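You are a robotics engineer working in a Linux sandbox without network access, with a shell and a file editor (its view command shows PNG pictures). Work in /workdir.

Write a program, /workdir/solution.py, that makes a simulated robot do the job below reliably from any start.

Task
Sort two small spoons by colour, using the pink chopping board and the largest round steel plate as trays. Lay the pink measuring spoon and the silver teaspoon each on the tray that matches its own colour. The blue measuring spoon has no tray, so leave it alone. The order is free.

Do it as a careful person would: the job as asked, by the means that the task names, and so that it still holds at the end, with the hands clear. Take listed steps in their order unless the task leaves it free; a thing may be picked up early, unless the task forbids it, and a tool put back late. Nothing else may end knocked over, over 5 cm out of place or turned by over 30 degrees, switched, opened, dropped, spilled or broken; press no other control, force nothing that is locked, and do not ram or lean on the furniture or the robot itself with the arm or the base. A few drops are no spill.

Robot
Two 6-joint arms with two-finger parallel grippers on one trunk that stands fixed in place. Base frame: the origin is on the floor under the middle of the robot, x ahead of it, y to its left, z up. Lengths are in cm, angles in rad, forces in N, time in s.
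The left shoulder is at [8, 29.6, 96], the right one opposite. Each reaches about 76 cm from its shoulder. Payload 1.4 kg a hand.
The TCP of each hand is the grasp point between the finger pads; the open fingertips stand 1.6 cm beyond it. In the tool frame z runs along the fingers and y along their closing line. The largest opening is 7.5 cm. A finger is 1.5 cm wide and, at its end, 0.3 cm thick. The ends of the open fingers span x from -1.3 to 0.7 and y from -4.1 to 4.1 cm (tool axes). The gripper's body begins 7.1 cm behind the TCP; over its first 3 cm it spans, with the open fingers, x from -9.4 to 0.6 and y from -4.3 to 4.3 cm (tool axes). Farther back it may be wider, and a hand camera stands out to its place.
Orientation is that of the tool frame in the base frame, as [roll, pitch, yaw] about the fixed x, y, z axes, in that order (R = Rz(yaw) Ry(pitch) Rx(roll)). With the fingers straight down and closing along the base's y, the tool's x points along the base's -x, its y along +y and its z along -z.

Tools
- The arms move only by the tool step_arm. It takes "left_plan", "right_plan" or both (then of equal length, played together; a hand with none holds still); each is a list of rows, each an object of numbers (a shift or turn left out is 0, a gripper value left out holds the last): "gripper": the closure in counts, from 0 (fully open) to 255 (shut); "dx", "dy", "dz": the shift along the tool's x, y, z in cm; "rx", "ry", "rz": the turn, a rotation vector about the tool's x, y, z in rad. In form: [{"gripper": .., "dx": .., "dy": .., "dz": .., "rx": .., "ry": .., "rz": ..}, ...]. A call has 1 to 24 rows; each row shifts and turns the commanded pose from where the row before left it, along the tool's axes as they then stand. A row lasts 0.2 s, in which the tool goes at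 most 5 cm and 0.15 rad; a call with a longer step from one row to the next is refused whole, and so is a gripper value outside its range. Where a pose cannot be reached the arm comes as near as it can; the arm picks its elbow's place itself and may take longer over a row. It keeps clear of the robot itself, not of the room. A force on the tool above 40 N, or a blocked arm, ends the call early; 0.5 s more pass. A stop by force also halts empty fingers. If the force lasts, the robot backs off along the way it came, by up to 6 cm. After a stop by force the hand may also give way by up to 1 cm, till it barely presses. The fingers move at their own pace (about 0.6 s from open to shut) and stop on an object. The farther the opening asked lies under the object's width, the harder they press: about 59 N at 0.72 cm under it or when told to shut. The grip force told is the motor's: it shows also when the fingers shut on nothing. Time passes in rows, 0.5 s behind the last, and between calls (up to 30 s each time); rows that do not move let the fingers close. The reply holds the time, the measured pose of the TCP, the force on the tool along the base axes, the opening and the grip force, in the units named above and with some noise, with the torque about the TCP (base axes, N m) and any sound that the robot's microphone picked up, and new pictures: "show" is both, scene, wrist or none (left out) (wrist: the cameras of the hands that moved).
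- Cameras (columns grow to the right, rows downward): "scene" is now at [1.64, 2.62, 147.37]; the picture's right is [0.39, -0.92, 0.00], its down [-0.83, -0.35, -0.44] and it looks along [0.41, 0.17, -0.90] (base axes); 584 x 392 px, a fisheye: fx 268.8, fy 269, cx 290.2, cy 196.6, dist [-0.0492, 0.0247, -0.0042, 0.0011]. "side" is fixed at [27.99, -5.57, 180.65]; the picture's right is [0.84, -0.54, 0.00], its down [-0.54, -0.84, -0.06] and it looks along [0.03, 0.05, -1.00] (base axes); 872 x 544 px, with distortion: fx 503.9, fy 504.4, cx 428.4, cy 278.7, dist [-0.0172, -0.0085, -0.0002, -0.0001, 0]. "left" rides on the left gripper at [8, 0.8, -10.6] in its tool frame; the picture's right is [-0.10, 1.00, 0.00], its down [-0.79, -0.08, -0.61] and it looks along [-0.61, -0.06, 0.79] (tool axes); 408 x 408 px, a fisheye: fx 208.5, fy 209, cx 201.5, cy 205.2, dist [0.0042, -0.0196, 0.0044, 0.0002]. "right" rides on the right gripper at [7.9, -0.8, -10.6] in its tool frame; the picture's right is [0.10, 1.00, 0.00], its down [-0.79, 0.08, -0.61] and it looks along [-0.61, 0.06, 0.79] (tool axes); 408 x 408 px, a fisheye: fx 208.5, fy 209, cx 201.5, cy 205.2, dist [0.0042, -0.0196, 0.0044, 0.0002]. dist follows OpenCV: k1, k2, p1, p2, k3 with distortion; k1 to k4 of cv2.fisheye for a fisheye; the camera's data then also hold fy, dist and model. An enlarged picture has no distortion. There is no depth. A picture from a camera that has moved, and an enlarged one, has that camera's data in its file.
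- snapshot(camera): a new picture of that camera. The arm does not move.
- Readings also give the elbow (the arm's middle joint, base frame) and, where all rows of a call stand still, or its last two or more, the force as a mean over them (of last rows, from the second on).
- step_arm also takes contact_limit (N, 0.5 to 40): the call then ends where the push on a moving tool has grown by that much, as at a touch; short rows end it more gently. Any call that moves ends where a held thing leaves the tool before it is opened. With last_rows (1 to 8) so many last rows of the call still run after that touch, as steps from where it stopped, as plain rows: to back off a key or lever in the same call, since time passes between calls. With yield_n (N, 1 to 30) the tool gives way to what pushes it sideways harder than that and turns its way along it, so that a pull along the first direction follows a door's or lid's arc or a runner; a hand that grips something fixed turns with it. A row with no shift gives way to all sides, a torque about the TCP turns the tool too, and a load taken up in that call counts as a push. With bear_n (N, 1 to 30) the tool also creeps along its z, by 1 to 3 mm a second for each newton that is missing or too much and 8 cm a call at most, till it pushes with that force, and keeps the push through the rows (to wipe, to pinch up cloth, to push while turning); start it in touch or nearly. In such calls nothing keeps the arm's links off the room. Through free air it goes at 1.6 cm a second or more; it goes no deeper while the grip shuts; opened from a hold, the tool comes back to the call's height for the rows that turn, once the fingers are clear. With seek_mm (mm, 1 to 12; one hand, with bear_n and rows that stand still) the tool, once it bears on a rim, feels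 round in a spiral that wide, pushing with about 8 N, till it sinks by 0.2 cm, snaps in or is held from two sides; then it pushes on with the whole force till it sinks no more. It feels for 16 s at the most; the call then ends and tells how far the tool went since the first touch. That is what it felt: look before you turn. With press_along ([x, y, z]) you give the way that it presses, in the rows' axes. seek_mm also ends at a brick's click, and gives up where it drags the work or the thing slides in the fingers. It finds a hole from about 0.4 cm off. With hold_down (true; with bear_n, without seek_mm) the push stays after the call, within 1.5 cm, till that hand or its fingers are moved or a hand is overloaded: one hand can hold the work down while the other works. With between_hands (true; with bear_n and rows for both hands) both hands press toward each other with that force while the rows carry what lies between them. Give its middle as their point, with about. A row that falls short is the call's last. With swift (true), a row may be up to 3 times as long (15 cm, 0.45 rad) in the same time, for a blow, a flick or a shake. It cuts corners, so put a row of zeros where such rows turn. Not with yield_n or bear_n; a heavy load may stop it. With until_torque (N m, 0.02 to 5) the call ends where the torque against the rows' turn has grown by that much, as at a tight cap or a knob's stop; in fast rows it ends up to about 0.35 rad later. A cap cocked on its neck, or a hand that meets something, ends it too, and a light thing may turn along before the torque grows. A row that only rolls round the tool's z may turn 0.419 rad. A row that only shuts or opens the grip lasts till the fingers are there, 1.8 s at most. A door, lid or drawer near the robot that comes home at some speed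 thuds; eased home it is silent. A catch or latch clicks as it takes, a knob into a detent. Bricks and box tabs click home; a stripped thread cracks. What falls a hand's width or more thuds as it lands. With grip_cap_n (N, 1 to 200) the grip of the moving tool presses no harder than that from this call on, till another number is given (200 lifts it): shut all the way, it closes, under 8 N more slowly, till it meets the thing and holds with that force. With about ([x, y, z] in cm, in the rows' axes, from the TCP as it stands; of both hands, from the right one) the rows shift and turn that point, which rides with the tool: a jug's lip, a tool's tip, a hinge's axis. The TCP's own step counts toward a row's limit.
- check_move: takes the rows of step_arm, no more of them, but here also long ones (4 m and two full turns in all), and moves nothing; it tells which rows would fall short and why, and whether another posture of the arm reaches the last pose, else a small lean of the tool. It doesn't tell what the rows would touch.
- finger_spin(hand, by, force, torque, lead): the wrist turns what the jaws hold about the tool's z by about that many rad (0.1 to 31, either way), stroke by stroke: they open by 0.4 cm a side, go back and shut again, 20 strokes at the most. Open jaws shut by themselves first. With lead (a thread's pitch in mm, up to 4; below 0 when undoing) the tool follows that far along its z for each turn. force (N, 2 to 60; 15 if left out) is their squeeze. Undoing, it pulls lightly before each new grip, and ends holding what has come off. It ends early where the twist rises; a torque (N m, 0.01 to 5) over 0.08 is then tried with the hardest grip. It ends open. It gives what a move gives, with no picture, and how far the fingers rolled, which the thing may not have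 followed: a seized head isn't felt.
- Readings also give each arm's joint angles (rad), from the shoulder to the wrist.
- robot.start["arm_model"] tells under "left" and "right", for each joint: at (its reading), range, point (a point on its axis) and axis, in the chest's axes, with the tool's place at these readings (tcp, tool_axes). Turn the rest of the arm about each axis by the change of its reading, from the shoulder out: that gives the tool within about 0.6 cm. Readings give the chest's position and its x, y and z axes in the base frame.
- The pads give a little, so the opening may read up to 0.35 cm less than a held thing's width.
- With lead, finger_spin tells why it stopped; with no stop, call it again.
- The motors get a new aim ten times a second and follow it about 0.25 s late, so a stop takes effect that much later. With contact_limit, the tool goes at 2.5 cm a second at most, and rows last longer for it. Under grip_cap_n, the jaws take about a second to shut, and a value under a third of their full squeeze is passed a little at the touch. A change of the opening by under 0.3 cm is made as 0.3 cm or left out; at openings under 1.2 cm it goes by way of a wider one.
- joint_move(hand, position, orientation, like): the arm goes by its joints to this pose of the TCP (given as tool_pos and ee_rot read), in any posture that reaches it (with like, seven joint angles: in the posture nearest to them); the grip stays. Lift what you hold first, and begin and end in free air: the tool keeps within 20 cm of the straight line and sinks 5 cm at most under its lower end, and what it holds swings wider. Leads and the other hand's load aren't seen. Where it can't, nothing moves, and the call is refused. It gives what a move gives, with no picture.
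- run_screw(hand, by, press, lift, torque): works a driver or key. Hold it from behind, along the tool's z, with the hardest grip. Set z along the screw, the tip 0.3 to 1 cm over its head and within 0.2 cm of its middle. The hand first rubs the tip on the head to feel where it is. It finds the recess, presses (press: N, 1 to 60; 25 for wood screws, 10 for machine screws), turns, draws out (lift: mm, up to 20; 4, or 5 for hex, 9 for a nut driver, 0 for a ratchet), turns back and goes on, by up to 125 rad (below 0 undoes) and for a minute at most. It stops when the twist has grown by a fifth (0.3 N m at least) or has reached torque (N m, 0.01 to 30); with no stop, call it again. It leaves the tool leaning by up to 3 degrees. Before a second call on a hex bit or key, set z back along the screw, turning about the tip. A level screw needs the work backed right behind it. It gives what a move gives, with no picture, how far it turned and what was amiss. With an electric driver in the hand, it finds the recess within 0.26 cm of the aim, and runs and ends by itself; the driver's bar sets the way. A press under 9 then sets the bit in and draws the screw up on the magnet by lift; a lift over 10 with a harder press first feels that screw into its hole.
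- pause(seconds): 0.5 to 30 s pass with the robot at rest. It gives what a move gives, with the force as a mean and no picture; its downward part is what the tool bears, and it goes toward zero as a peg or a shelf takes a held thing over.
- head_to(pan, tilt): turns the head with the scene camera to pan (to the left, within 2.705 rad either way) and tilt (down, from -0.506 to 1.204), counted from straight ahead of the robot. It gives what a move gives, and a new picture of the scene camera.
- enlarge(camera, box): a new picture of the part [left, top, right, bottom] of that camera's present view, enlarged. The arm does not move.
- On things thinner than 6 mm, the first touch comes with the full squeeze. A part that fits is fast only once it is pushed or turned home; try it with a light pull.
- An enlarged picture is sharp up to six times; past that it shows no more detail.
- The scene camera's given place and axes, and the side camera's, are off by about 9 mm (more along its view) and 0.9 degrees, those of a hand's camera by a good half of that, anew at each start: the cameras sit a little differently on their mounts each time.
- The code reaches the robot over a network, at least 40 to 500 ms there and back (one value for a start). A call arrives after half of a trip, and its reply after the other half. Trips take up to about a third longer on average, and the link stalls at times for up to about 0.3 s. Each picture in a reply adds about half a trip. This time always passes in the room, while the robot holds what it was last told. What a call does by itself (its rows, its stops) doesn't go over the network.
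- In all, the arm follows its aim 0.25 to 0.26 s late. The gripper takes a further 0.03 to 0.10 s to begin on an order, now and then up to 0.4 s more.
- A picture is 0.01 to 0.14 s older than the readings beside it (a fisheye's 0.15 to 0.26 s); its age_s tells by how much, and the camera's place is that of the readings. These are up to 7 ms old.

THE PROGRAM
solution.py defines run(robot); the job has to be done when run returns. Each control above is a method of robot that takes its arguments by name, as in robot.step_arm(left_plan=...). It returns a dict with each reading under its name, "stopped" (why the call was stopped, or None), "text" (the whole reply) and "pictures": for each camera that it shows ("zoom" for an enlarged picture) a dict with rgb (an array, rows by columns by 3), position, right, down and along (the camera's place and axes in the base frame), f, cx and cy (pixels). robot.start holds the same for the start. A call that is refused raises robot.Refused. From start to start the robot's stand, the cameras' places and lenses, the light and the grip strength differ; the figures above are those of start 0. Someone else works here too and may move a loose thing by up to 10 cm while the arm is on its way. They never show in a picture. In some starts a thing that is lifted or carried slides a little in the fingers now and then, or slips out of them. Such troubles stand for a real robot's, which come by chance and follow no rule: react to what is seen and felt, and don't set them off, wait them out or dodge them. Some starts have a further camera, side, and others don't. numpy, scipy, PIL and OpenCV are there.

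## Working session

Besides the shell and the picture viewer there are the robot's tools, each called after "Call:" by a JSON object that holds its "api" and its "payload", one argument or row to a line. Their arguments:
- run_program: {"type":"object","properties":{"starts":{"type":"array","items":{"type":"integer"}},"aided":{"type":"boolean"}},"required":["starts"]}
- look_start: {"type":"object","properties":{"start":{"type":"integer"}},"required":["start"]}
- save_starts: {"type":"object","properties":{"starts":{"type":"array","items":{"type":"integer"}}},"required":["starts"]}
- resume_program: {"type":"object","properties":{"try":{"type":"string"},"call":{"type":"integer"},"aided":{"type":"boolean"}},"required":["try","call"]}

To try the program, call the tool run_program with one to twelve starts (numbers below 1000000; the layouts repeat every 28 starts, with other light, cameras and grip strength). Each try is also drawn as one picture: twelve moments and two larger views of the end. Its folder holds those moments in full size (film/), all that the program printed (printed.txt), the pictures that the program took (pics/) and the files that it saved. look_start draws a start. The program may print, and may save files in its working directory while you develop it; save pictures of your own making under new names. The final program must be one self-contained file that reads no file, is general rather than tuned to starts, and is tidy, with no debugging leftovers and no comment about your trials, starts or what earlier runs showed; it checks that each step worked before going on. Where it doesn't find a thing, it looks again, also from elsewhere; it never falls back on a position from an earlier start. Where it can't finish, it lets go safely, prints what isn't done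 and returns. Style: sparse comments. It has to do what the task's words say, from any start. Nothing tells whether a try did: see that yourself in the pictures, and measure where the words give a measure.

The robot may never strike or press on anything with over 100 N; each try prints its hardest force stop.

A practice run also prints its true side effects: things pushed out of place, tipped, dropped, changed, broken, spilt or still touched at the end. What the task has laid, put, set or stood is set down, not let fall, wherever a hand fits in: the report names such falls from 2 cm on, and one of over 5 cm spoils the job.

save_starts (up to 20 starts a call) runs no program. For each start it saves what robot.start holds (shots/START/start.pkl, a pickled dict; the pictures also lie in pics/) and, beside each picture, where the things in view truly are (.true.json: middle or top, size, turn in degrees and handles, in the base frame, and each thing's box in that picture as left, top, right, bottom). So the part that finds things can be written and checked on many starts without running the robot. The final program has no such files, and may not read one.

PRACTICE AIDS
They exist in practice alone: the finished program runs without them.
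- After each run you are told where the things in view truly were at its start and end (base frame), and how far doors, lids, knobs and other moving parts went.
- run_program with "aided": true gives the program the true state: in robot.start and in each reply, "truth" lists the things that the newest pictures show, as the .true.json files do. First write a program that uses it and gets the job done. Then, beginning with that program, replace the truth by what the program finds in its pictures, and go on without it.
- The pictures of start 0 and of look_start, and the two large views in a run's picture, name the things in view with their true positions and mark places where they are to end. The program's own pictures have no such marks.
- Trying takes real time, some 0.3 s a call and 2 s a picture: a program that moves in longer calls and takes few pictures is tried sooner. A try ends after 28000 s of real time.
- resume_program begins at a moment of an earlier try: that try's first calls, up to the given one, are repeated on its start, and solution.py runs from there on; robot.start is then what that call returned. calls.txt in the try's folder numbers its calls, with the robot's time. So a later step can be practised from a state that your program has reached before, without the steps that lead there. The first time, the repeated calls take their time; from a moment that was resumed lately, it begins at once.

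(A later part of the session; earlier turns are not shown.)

View /workdir/v/a.png

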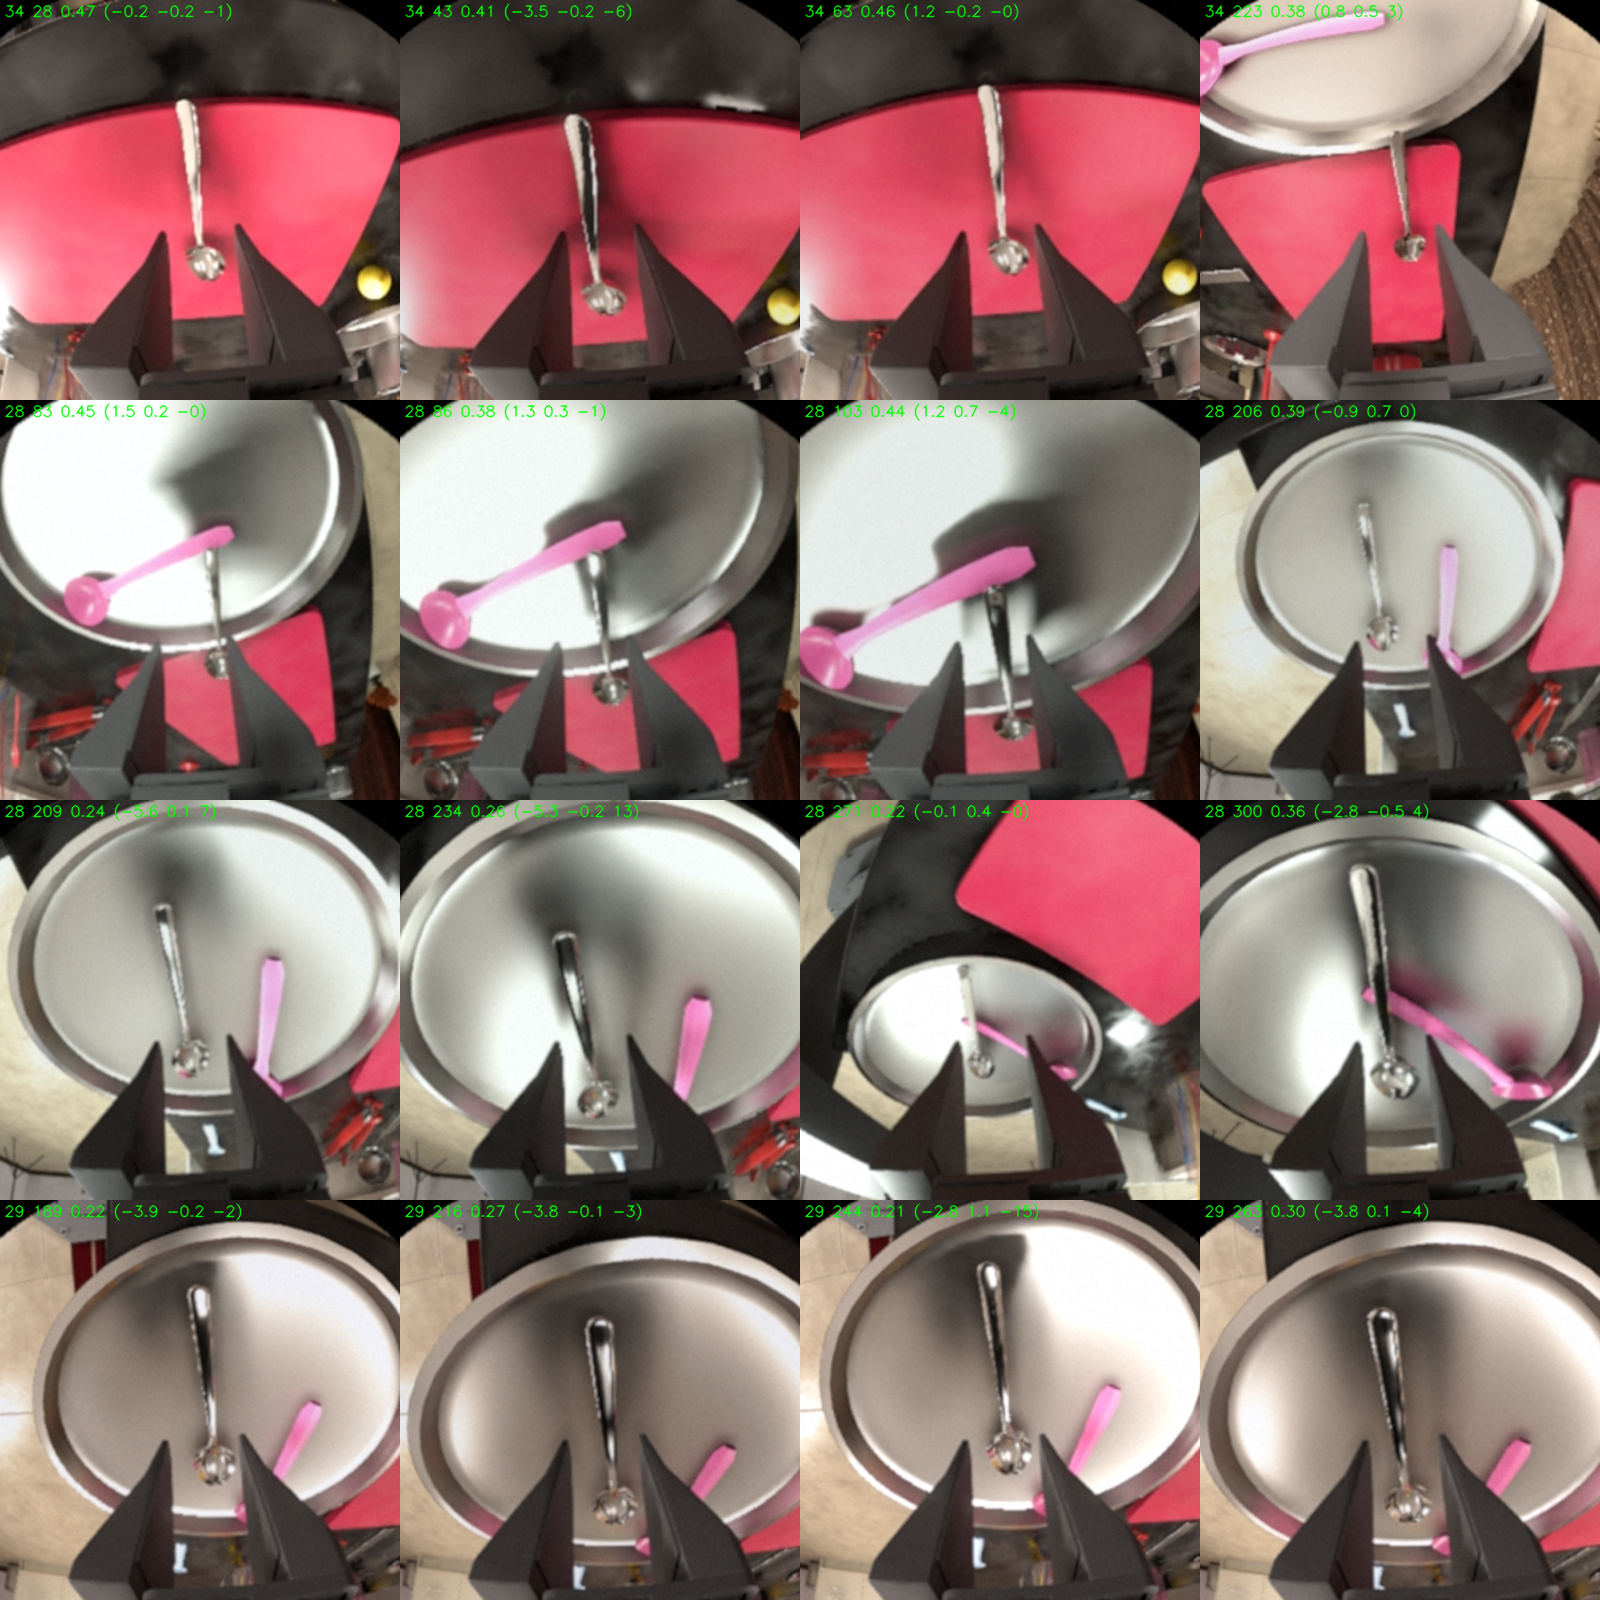

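```bash
cd /workdir && wc -l core.py && cat core.py | head -520
```

```text
933 core.py
"""Lays the pink measuring spoon on the pink board and the teaspoon on the large steel plate.

Lengths are in cm. Places and directions on the counter are complex numbers, x + iy.
"""
from collections import namedtuple
from itertools import product

import cv2
import numpy as np
from scipy import ndimage
from scipy.optimize import least_squares
from scipy.spatial.transform import Rotation

Shape = namedtuple("Shape", "name tray length bowl handle rise widest_grip")
Pose = namedtuple("Pose", "at way")
Hold = namedtuple("Hold", "shape pose taken_at way lean")

PINK = Shape("pink measuring spoon", "board", 13.5, (2.0, 2.0), (0.65, 0.45), 1.4, 1.5)
TEA = Shape("teaspoon", "plate", 14.0, (2.2, 1.45), (0.45, 0.25), 1.2, 0.9)
SPOONS = (TEA, PINK)
BOARD_HALF = (11.0, 17.5)
PLATE_RADIUS, PLATE_FLOOR_RADIUS, PLATE_RIM = 12.4, 10.4, 2.4
FLOOR = {"board": 1.2, "plate": 0.4, "counter": 0.0}

TIP = np.array([0.7, 0.0, 1.6])
UP = np.array([0.0, 0.0, 1.0])
FINGER = (
    [[0.7, 0, 1.6], [0.7, 0.15, 1.6], [-0.9, 0, 1.6], [0.7, 0.68, -0.3], [-1.7, 0, -0.3]],
    [[0.7, 0, -0.3], [0.7, 0.68, -0.3], [-1.7, 0, -0.3], [0.7, 2.7, -6], [0.7, 0, -7], [-4.5, 0, -7]],
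)
WIDE, NARROW = 3.4, 2.3
EMPTY_GAP = 0.08
GRIP_FORCE = 30
CARRY_HEIGHT = PLATE_RIM + 2.1
HEAD_SCORE, HAND_SCORE = 0.35, 0.47
TRIES = 6
BUSY = 0.7
LEAST_BEND, EASY_BEND = 0.45, 0.8
LEANS = np.radians(np.arange(18, 39, 2))


class Trouble(Exception):
    pass


# Geometry

def turn(vector):
    return cv2.Rodrigues(np.asarray(vector, float))[0]


def turn_of(matrix):
    return Rotation.from_matrix(matrix).as_rotvec()


def point(at, z):
    at = np.asarray(at)
    return np.stack([at.real, at.imag, np.zeros(at.shape) + z], -1)


def flat(points):
    return points[..., 0] + 1j * points[..., 1]


def hand_frame(way, lean):
    """Fingers down, closing across `way` and leaning toward it."""
    return turn([0, 0, np.angle(way)]) @ turn([0, -lean, 0]) @ np.diag([-1.0, 1.0, -1.0])


def board_inset(board, at):
    local = (at - board.at) / board.way
    dx, dy = np.abs(local.real) - BOARD_HALF[0] + 1, np.abs(local.imag) - BOARD_HALF[1] + 1
    return 1 - np.hypot(np.maximum(dx, 0), np.maximum(dy, 0)) - np.minimum(np.maximum(dx, dy), 0)


def inset(tray, pose, at):
    """How far places lie inside the level part of a tray."""
    return board_inset(pose, at) if tray == "board" else PLATE_FLOOR_RADIUS - np.abs(at - pose.at)


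def outline(shape):
    """Points and outward normals along the handle and round the bowl, the bowl toward +x."""
    a, b = shape.bowl
    along = np.linspace(0.3 - shape.length / 2, shape.length / 2 - 2 * a - 0.6, 14)
    half = np.linspace(*shape.handle, 14)
    angle = np.linspace(-2.5, 2.5, 18)
    normal = b * np.cos(angle) + 1j * a * np.sin(angle)
    handle = np.r_[along + 1j * half, along - 1j * half], np.repeat([1j, -1j], 14)
    bowl = shape.length / 2 - a + a * np.cos(angle) + 1j * b * np.sin(angle), normal / np.abs(normal)
    return handle, bowl


def rim_of(shape):
    return np.concatenate([part[0] for part in outline(shape)])


# Pictures

class Picture:
    def __init__(self, data):
        self.rgb = data["rgb"]
        self.position = np.array(data["position"], float)
        self.axes = np.array([data["right"], data["down"], data["along"]], float)
        self.focal = np.array([data["f"], data.get("fy", data["f"])])
        self.centre = np.array([data["cx"], data["cy"]])
        self.fisheye = np.r_[np.ravel(data["dist"])[::-1], 1] if data.get("model") == "fisheye" else None
        self.clear = np.ones(self.rgb.shape[:2], np.uint8)
        if self.fisheye is not None:
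            rows, columns = np.indices(self.clear.shape)
            self.clear[np.hypot(columns - self.centre[0], rows - self.centre[1]) > 1.02 * self.focal[0]] = 0

    def project(self, points):
        v = (points - self.position) @ self.axes.T
        if self.fisheye is None:
            scale = 1 / np.maximum(v[..., 2], 1e-3)
        else:
            radius = np.hypot(v[..., 0], v[..., 1]) + 1e-9
            angle = np.minimum(np.arctan2(radius, v[..., 2]), 1.5)
            scale = angle * np.polyval(self.fisheye, angle ** 2) / radius
        return v[..., :2] * scale[..., None] * self.focal + self.centre

    def rays(self, pixels):
        v = (pixels - self.centre) / self.focal
        radius = np.hypot(v[..., 0], v[..., 1]) + 1e-9
        angle = np.arctan(radius)
        if self.fisheye is not None:
            for _ in range(6):
                angle = radius / np.polyval(self.fisheye, angle ** 2)
        return np.c_[v * (np.sin(angle) / radius)[:, None], np.cos(angle)] @ self.axes

    def tilt(self, pivot, vector):
        rotation = turn(vector)
        self.position = pivot + rotation @ (self.position - pivot)
        self.axes = self.axes @ rotation.T


def on_level(origin, rays, z):
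    return flat(origin + rays * ((origin[2] - z) / np.maximum(-rays[:, 2], 0.05))[:, None])


def redness(rgb):
    rgb = rgb.astype(np.float32)
    return (rgb[..., 0] - rgb[..., 1]) / (rgb[..., 0] + rgb[..., 1] + 40)


def blueing(rgb):
    """Hue among the reds: about 0 for red, 1 for magenta."""
    rgb = rgb.astype(np.float32)
    return (rgb[..., 2] - rgb[..., 1]) / np.maximum(rgb[..., 0] - rgb[..., 1], 10)


def ramp(value, low, high):
    return np.clip((value - low) / (high - low), 0, 1).astype(np.float32)


class TopView:
    """A picture redrawn as seen from straight above the level z."""
    CELL = 0.1

    def __init__(self, picture, middle, half, z):
        steps = np.arange(-half, half, self.CELL)
        self.corner = middle - half * (1 + 1j)
        self.places = middle + steps + 1j * steps[:, None]
        self.pixels = picture.project(point(self.places, z)).astype(np.float32)
        self.rgb = cv2.remap(picture.rgb, self.pixels, None, cv2.INTER_LINEAR, borderMode=cv2.BORDER_REPLICATE)
        self.seen = self.redraw(picture.clear).astype(np.float32)
        self.sharpness = 1 / (1 + (np.abs(self.places - flat(picture.position)) / (picture.position[2] - z)) ** 2)

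    def redraw(self, mask):
        return cv2.remap(mask, self.pixels, None, cv2.INTER_NEAREST)

    def edges(self, blur):
        """Edge strength (0 to 1) and twice the normal's angle, as one complex number."""
        logs = cv2.GaussianBlur(np.log(self.rgb.astype(np.float32) + 40), None, 0.8)
        slope = (cv2.Sobel(logs, -1, 1, 0) + 1j * cv2.Sobel(logs, -1, 0, 1)) / 8
        edge = (slope ** 2).mean(2) / ((np.abs(slope) ** 2).mean(2) + 0.025 ** 2)
        return ndimage.gaussian_filter(edge * cv2.erode(self.seen, None), blur / self.CELL)

    def sample(self, layer, at):
        cells = (at - self.corner) / self.CELL
        return ndimage.map_coordinates(layer, [cells.imag, cells.real], order=1)

    def peaks(self, terms, ways, count, prior):
        """The best poses of a stencil, given as (layer, points, weights); complex layers hold edges."""
        best = way_of = None
        for way in ways:
            total = 0
            for layer, points, weights in terms:
                cells = np.round(points * way / (2 * self.CELL))
                size = int(np.abs(cells).max()) + 1
                kernel = np.zeros((2 * size + 1,) * 2, complex)
                np.add.at(kernel, (cells.imag.astype(int) + size, cells.real.astype(int) + size), weights)
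                pairs = [(layer, kernel.real)]
                if np.iscomplexobj(layer):
                    kernel *= way ** 2
                    pairs = [(layer.real, kernel.real), (layer.imag, kernel.imag)]
                for values, part in pairs:
                    total = total + cv2.filter2D(values[::2, ::2].astype(np.float32), -1, part,
                                                 borderType=cv2.BORDER_CONSTANT)
            if best is None:
                best, way_of = total, np.full(total.shape, way, complex)
            way_of[total > best] = way
            best = np.maximum(best, total)
        best = best + prior(self.places[::2, ::2])
        rows, columns = np.nonzero(best == ndimage.maximum_filter(best, 9))
        order = np.argsort(-best[rows, columns])[:count]
        return [(Pose(self.corner + 2 * self.CELL * (c + 1j * r), way_of[r, c]), best[r, c])
                for r, c in zip(rows[order], columns[order])]


# Finding the trays

def board_colour(picture):
    """Masks of what has the board's colour and of what is much darker; glare and spoons are in neither."""
    rgb = cv2.GaussianBlur(picture.rgb, None, 0.8)
    red = (redness(rgb) > 0.26) & (blueing(rgb) > 0) & (blueing(rgb) < 0.36) & (picture.clear > 0)
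    bright = ndimage.binary_opening(red & (rgb[..., 0] > 100), iterations=2)
    level = np.median(rgb[bright, 0]) if bright.any() else 255
    board = ndimage.binary_opening(red & (rgb[..., 0] > 0.62 * level), iterations=2)
    return board, (rgb[..., 0] < 0.55 * level) & (picture.clear > 0)


def board_blob(picture):
    labels, _ = ndimage.label(board_colour(picture)[0])
    return labels == 1 + np.argmax(np.bincount(labels.ravel(), minlength=2)[1:])


def board_hue(picture):
    return float(np.median(blueing(picture.rgb)[board_blob(picture)]))


def board_rays(picture):
    """Lines of sight to where the board meets the darker counter."""
    blob = ndimage.binary_fill_holes(board_blob(picture))
    edge = blob & ~ndimage.binary_erosion(blob) & ndimage.binary_erosion(picture.clear, iterations=3)
    edge &= ndimage.binary_dilation(board_colour(picture)[1], iterations=len(blob) // 120)
    pixels = np.argwhere(edge)[:, ::-1].astype(float)
    return picture.rays(pixels[::1 + len(pixels) // 250]) if len(pixels) > 60 else None


def fit_board(picture, rays, guess, z, pivot, slack):
    """Fits the board's pose and, within `slack`, the height of its top and the camera's tilt about `pivot`."""
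    if rays is None:
        return None
    depth = picture.position[2] - z

    def misses(x):
        rotation = turn([x[4], x[5], 0])
        origin = pivot + rotation @ (picture.position - pivot)
        at = on_level(origin, rays @ rotation.T, z + x[3])
        board = Pose(guess.at + x[0] + 1j * x[1], guess.way * np.exp(1j * x[2]))
        return board, at, board_inset(board, at) * depth / np.linalg.norm(point(at, z + x[3]) - origin, axis=1)

    x, limits = np.zeros(6), np.r_[8, 8, 0.4, slack]
    for scale in (1.0, 0.4, 0.15):
        x = least_squares(lambda x: np.r_[scale * np.arctan(misses(x)[2] / scale), 0.1 * x / limits], x,
                          bounds=(-limits, limits), x_scale=limits, max_nfev=25).x
    board, at, miss = misses(x)
    local = (at[np.abs(miss) < 0.35] - board.at) / board.way
    sides = np.argmax(np.array([local.real, local.imag, -local.real, -local.imag]).T / np.tile(BOARD_HALF, 2), 1)
    if len(sides) < 0.6 * len(rays) or np.bincount(sides, minlength=4).min() < 4:
        return None
    return board, z + x[3], np.r_[x[4:], 0]


def find_whole_board(picture):
    """The board's pose and the height of its top, which follows from its size."""
    rays = board_rays(picture)
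    if rays is None:
        return None
    unit = on_level(picture.position, rays, picture.position[2] - 1) - flat(picture.position)
    middle, sides, angle = cv2.minAreaRect(point(100 * unit, 0)[:, :2].astype(np.float32))
    depth = 200 * np.sqrt(np.prod(BOARD_HALF) / max(np.prod(sides), 1))
    way = np.exp(1j * np.radians(angle)) * (1 if sides[0] < sides[1] else 1j)
    guess = Pose(flat(picture.position) + complex(*middle) * depth / 100, way)
    fit = fit_board(picture, rays, guess, picture.position[2] - depth, picture.position, [10, 1e-4, 1e-4])
    return fit and fit[:2]


def find_board(picture, near, z):
    """The pose, close to `near`, at which the board covers most of its colour and least of the dark."""
    view = TopView(picture, near.at, 33, z)
    red, dark = (view.redraw(mask.astype(np.float32)) * view.sharpness for mask in board_colour(picture))
    area = (np.arange(-10.9, 11, 0.2) + 1j * np.arange(-17.4, 17.5, 0.2)[:, None]).ravel()
    ways = near.way * np.exp(1j * np.radians(np.arange(-24, 25, 3)))
    board, score = view.peaks([(red - dark, area, 1.0)], ways, 1, lambda at: -np.abs(at - near.at) / 100)[0]
    covered = view.sample(view.sharpness * view.seen, board.at + board.way * area).sum()
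    return board if score > 0.55 * covered > 0 and abs(board.at - near.at) < 13 else None


def find_plate(picture, near, reach, counter):
    """The circle of the rim; seen from close by, its size is allowed for an error in the camera's height."""
    view = TopView(picture, near, reach + PLATE_RADIUS + 1, counter + PLATE_RIM)
    edges, colour, foot = view.edges(0.2), np.abs(redness(view.rgb)), flat(picture.position)
    normals = np.exp(2j * np.pi * np.arange(90) / 90)
    fits = []
    for error in np.arange(-1.2, 1.3, 0.4):
        scale = 1 + error / (picture.position[2] - counter - PLATE_RIM)
        radii = scale * PLATE_RADIUS + np.array([-0.6, -0.3, 0.0])
        stencil = (edges, np.outer(radii, normals).ravel(), np.tile(normals ** 2, 3) / 270)
        for plate, score in view.peaks([stencil], [1], 3, lambda at: -np.abs(at - near) / 1000):
            seen = view.sample(view.seen, plate.at + radii[-1] * normals).mean()
            if score > 0.4 * max(seen, 0.45) and np.median(view.sample(colour, plate.at + 6 * normals)) < 0.15:
                fits.append((score - 0.03 * abs(error), Pose(foot + (plate.at - foot) / scale, 1)))
    return max(fits, key=lambda fit: fit[0])[1] if fits else None


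# Finding the spoons

def spoon_layers(view, shape, hue):
    """Per cell: how much it looks like the spoon's body, the edges, and how busy the picture is."""
    red = redness(view.rgb)
    pink = ramp(red, 0.05, 0.12) * ramp(blueing(view.rgb) - hue, 0.05, 0.14) * ramp(view.rgb[..., 0], 80, 130)
    edges = view.edges(0.12)
    if shape is PINK:
        return ndimage.gaussian_filter(pink * view.seen, 1), edges, np.zeros_like(pink)
    nearest = ndimage.distance_transform_edt(view.seen == 0, return_distances=False, return_indices=True)
    ground = cv2.medianBlur(view.rgb[tuple(nearest)], 51)
    shade = np.log((view.rgb.max(2) + 40.0) / (ground.max(2) + 40.0))
    contrast = ramp(np.hypot(shade / 0.3, (red - redness(ground)) / 0.15), 0.15, 1)
    steel = view.seen * (1 - cv2.dilate(cv2.blur(pink, (5, 5)), np.ones((7, 7))))
    body = np.maximum(contrast, ramp(np.abs(edges), 0.1, 0.5)) * (1 - ramp(red, 0.2, 0.32))
    return ndimage.gaussian_filter(body * steel, 1), edges * steel, np.abs(edges) * steel


def spoon_parts(shape):
    """For the tail, the handle and the bowl: outline, normals, points within, around and farther out."""
    (handle, across), (bowl, outward) = outline(shape)
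    end, middle = -shape.length / 2, shape.length / 2 - shape.bowl[0]
    backward = -np.exp(1j * np.linspace(-1.2, 1.2, 7))
    tail = end + shape.handle[0] * (1 + backward)
    parts = [(tail, backward, end + np.array([0.3, 0.6, 0.9 + 0j])),
             (handle, across, handle.real + 0.3j * handle.imag),
             (bowl, outward, np.r_[middle + 0.7 * (bowl - middle), middle + 0.3 * (bowl - middle)])]
    return [(rim, normals, within, rim + 0.6 * normals, rim + 1.3 * normals) for rim, normals, within in parts]


def part_scores(view, layers, shape, ends):
    """For each pair of ends: how well each part matches, and how well it can be seen."""
    body, edges, busy = layers
    span = (ends[:, 1:] - ends[:, :1]) / shape.length
    way = span / np.abs(span)
    scores, weights = [], []
    for rim, normals, *areas in spoon_parts(shape):
        rim, within, around, beyond = (ends.mean(1, keepdims=True) + span * p.real + 1j * way * p.imag
                                       for p in (rim, *areas))
        edge = (view.sample(edges, rim) / (normals * way) ** 2).real.mean(1)
        fill = view.sample(body, within).mean(1) - view.sample(body, around).mean(1)
        seen = view.sample(view.seen, rim).mean(1)
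        scores.append(((edge + fill) / 2 - BUSY * view.sample(busy, beyond).mean(1)) / np.maximum(seen, 0.7))
        weights.append(seen * view.sample(view.sharpness, rim).mean(1) ** 2 + 1e-6)
    return np.array(scores), np.array(weights)


def fit_spoon(view, layers, shape, pose):
    """Moves both ends of the spoon's outline to fit; returns them with the parts' scores and weights."""
    grid = (np.arange(-1, 2) + 1j * np.arange(-1, 2)[:, None]).ravel()
    moves = np.stack(np.meshgrid(grid, grid), -1).reshape(-1, 2) * pose.way
    ends = pose.at + pose.way * shape.length * np.array([-0.5, 0.5])
    for step in (0.6, 0.6, 0.3, 0.3, 0.15, 0.15, 0.07):
        options = ends + step * moves
        scores, weights = part_scores(view, layers, shape, options)
        stretch = np.maximum(np.abs(np.abs(options[:, 1] - options[:, 0]) / shape.length - 1.02) - 0.08, 0)
        best = np.argmax(np.average(scores, 0, np.sqrt(weights)) - 2 * stretch)
        ends = options[best]
    return ends, scores[:, best], weights[:, best]


def spoon_candidates(picture, shape, hue, near, reach, ways, floor_at, prior):
    """Poses that the spoon may have within `reach`, each with its parts' scores and weights."""
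    z = floor_at(near) + shape.rise / 2
    view = TopView(picture, near, reach + shape.length / 2 + 2, z)
    view.seen *= view.sharpness > 0.13
    layers = spoon_layers(view, shape, hue)
    body, edges, busy = (ndimage.gaussian_filter(layer, 1.5) for layer in layers)
    rim, normals, within, around, beyond = zip(*spoon_parts(shape))

    def stencil(groups, factors):
        return np.concatenate(groups), np.concatenate([np.full(len(g), f / len(g)) for g, f in zip(groups, factors)])

    terms = [(body, *stencil(within + around, [1] * 3 + [-1] * 3)), (busy, *stencil(beyond, [-2 * BUSY] * 3)),
             (edges, *stencil(rim, [normal ** 2 for normal in normals]))]
    for pose, _ in view.peaks(terms, ways, 8, lambda at: 6 * prior(at) - 9 * (np.abs(at - near) > reach)):
        ends, scores, weights = fit_spoon(view, layers, shape, pose)
        rays = point(ends, z) - picture.position
        tail, head = on_level(picture.position, rays / np.linalg.norm(rays, axis=1, keepdims=True),
                              floor_at(ends.mean()) + np.array([0.25, shape.rise]))
        way = (head - tail) / abs(head - tail)
        at = np.average([tail + way * shape.length / 2, head - way * shape.length / 2], weights=weights[::2])
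        yield Pose(at, way), scores, weights


def find_spoon(picture, shape, hue, near, reach, floor_at, prior):
    """The best pose of the whole spoon and its score."""
    ways = np.exp(2j * np.pi * np.arange(72) / 72)
    return max(((pose, (scores.mean() + scores[1:].min()) / 2 + prior(pose.at)) for pose, scores, _ in
                spoon_candidates(picture, shape, hue, near, reach, ways, floor_at, prior)), key=lambda fit: fit[1])


def track_spoon(picture, shape, hue, expected, reach, floor_at):
    """The best pose close to the expected one and its score, by the parts that are seen well."""
    def prior(at):
        return -0.025 * np.maximum(np.abs(at - expected.at) - 3, 0)

    ways = expected.way * np.exp(1j * np.radians(np.arange(-16, 17, 4)))
    return max(((pose, np.average(scores, weights=np.sqrt(weights)) + prior(pose.at)) for pose, scores, weights in
                spoon_candidates(picture, shape, hue, expected.at, reach, ways, floor_at, prior)),
               key=lambda fit: fit[1])


# The fingers in the hand camera

def finger_mask(picture, arm):
    mask = np.zeros(picture.clear.shape, np.uint8)
    for side in (-1, 1):
        for part in FINGER:
            corners = (np.array(part) + [0, arm.gap / 2, 0]) * [1, side, 1]
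            pixels = picture.project(arm.tcp + corners @ arm.frame.T)
            cv2.fillConvexPoly(mask, cv2.convexHull(np.round(pixels * 16).astype(np.int32)), 1, shift=4)
    return mask


def mount_error(picture, arm):
    """The shift of the camera, in tool axes, that puts the fingertips where they show against the board."""
    column, row = np.round(picture.project(arm.tip)).astype(int)
    pattern = finger_mask(picture, arm)[row - 12:row + 22, column - 45:column + 45].astype(np.float32)
    red = picture.rgb[row - 36:row + 46, column - 69:column + 69, 0]
    dark = 1 - ramp(red / np.percentile(red, 65), 0.45, 0.8)
    _, score, _, place = cv2.minMaxLoc(cv2.matchTemplate(dark, pattern, cv2.TM_CCOEFF_NORMED))
    if score < 0.7:
        return None
    shift = (24 - np.array(place)) / picture.focal * np.linalg.norm(arm.tip - picture.position)
    return arm.frame.T @ (shift @ picture.axes[:2])


# The arm

class Arm:
    """Moves the fingertips; `aim` is their commanded pose, `tip` and `frame` the measured one."""

    def __init__(self, robot, hand):
        self.robot, self.hand = robot, hand
        model = robot.start["arm_model"][hand]
        chest, origin = np.array(robot.start["chest axes"]), np.array(robot.start["chest position"])
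        joints = [i for i, (low, high) in enumerate(model["range"]) if high > low]
        self.home = np.array(model["at"])[joints]
        self.limits = np.array(model["range"])[joints].T + [[0.06], [-0.06]]
        self.limits[0, 2] = LEAST_BEND
        self.pivots = np.array(model["point"])[joints] @ chest + origin
        self.axes = np.array(model["axis"])[joints] @ chest
        self.home_frame = (np.array(model["tool_axes"]) @ chest).T
        self.home_tip = np.array(model["tcp"]) @ chest + origin + self.home_frame @ TIP
        self.read(robot.start)
        self.aim = self.tip, self.frame

    def read(self, reply):
        self.reply = reply
        self.tcp = np.array(reply[self.hand + "_tool_pos"])
        self.frame = Rotation.from_euler("xyz", reply[self.hand + "_ee_rot"]).as_matrix()
        self.tip = self.tcp + self.frame @ TIP
        self.gap = reply[self.hand + "_finger_gap"]

    def bend(self, tip, frame):
        """The elbow's angle at a pose, or 0 if it is out of reach."""
        angles = self.home
        for _ in range(30):
            rotation, shift, axes, pivots = np.eye(3), np.zeros(3), [], []
            for axis, pivot, angle in zip(self.axes, self.pivots, angles - self.home):
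                axes.append(rotation @ axis)
                pivots.append(rotation @ pivot + shift)
                rotation = rotation @ turn(axis * angle)
                shift = pivots[-1] - rotation @ pivot
            place = rotation @ self.home_tip + shift
            error = np.r_[tip - place, 10 * cv2.Rodrigues(frame @ (rotation @ self.home_frame).T)[0].ravel()]
            if np.linalg.norm(error) < 0.1:
                return angles[2]
            jacobian = np.c_[np.cross(axes, place - np.array(pivots)), 10 * np.array(axes)].T
            step = np.linalg.solve(jacobian.T @ jacobian + 0.5 * np.eye(len(angles)), jacobian.T @ error)
            angles = np.clip(angles + step / max(1, 2 * np.abs(step).max()), *self.limits)
        return 0.0

    def play(self, rows, **options):
        for first in range(0, len(rows), 24):
            self.read(self.robot.step_arm(**{self.hand + "_plan": rows[first:first + 24]}, **options))
            if self.reply["stopped"] or "out of reach" in self.reply["text"]:
                self.aim = self.tip, self.frame
                return False
        return True

    def move(self, tip, frame=None, step=3.0):
        """A straight line, `step` cm a row; tells whether it ran to its end."""
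        start, last_frame = self.aim
        frame = last_frame if frame is None else frame
        spin = turn_of(last_frame.T @ frame)
        count = int(max(np.linalg.norm(tip - start) / step, np.linalg.norm(spin) / 0.1)) + 1
        rows = []
        for _ in range(count):
            shift = last_frame.T @ (tip - start) / count + TIP - turn(spin / count) @ TIP
            rows.append(dict(zip(("dx", "dy", "dz", "rx", "ry", "rz"), map(float, np.r_[shift, spin / count]))))
            last_frame = last_frame @ turn(spin / count)
        self.aim = tip, frame
        return self.play(rows)

    def shift(self, by, step=3.0):
        return self.move(self.aim[0] + by, step=step)

    def rise(self, z):
        for _ in range(3):
            if self.tip[2] > z - 0.4 or not self.shift((z - self.tip[2]) * UP, 1.0):
                break
        return self.tip[2] > z - 1.0

    def touch_down(self, floor):
        """Sinks in small steps till the fingertips stop following, then takes the pressure off."""
        stalls = 0
        while self.aim[0][2] > floor - 5 and self.tip[2] > floor - 2.2:
            before = self.tip[2]
            if not self.shift(-0.4 * UP, 0.3):
                return False
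            stalls = stalls + 1 if before - self.tip[2] < 0.1 else 0
```

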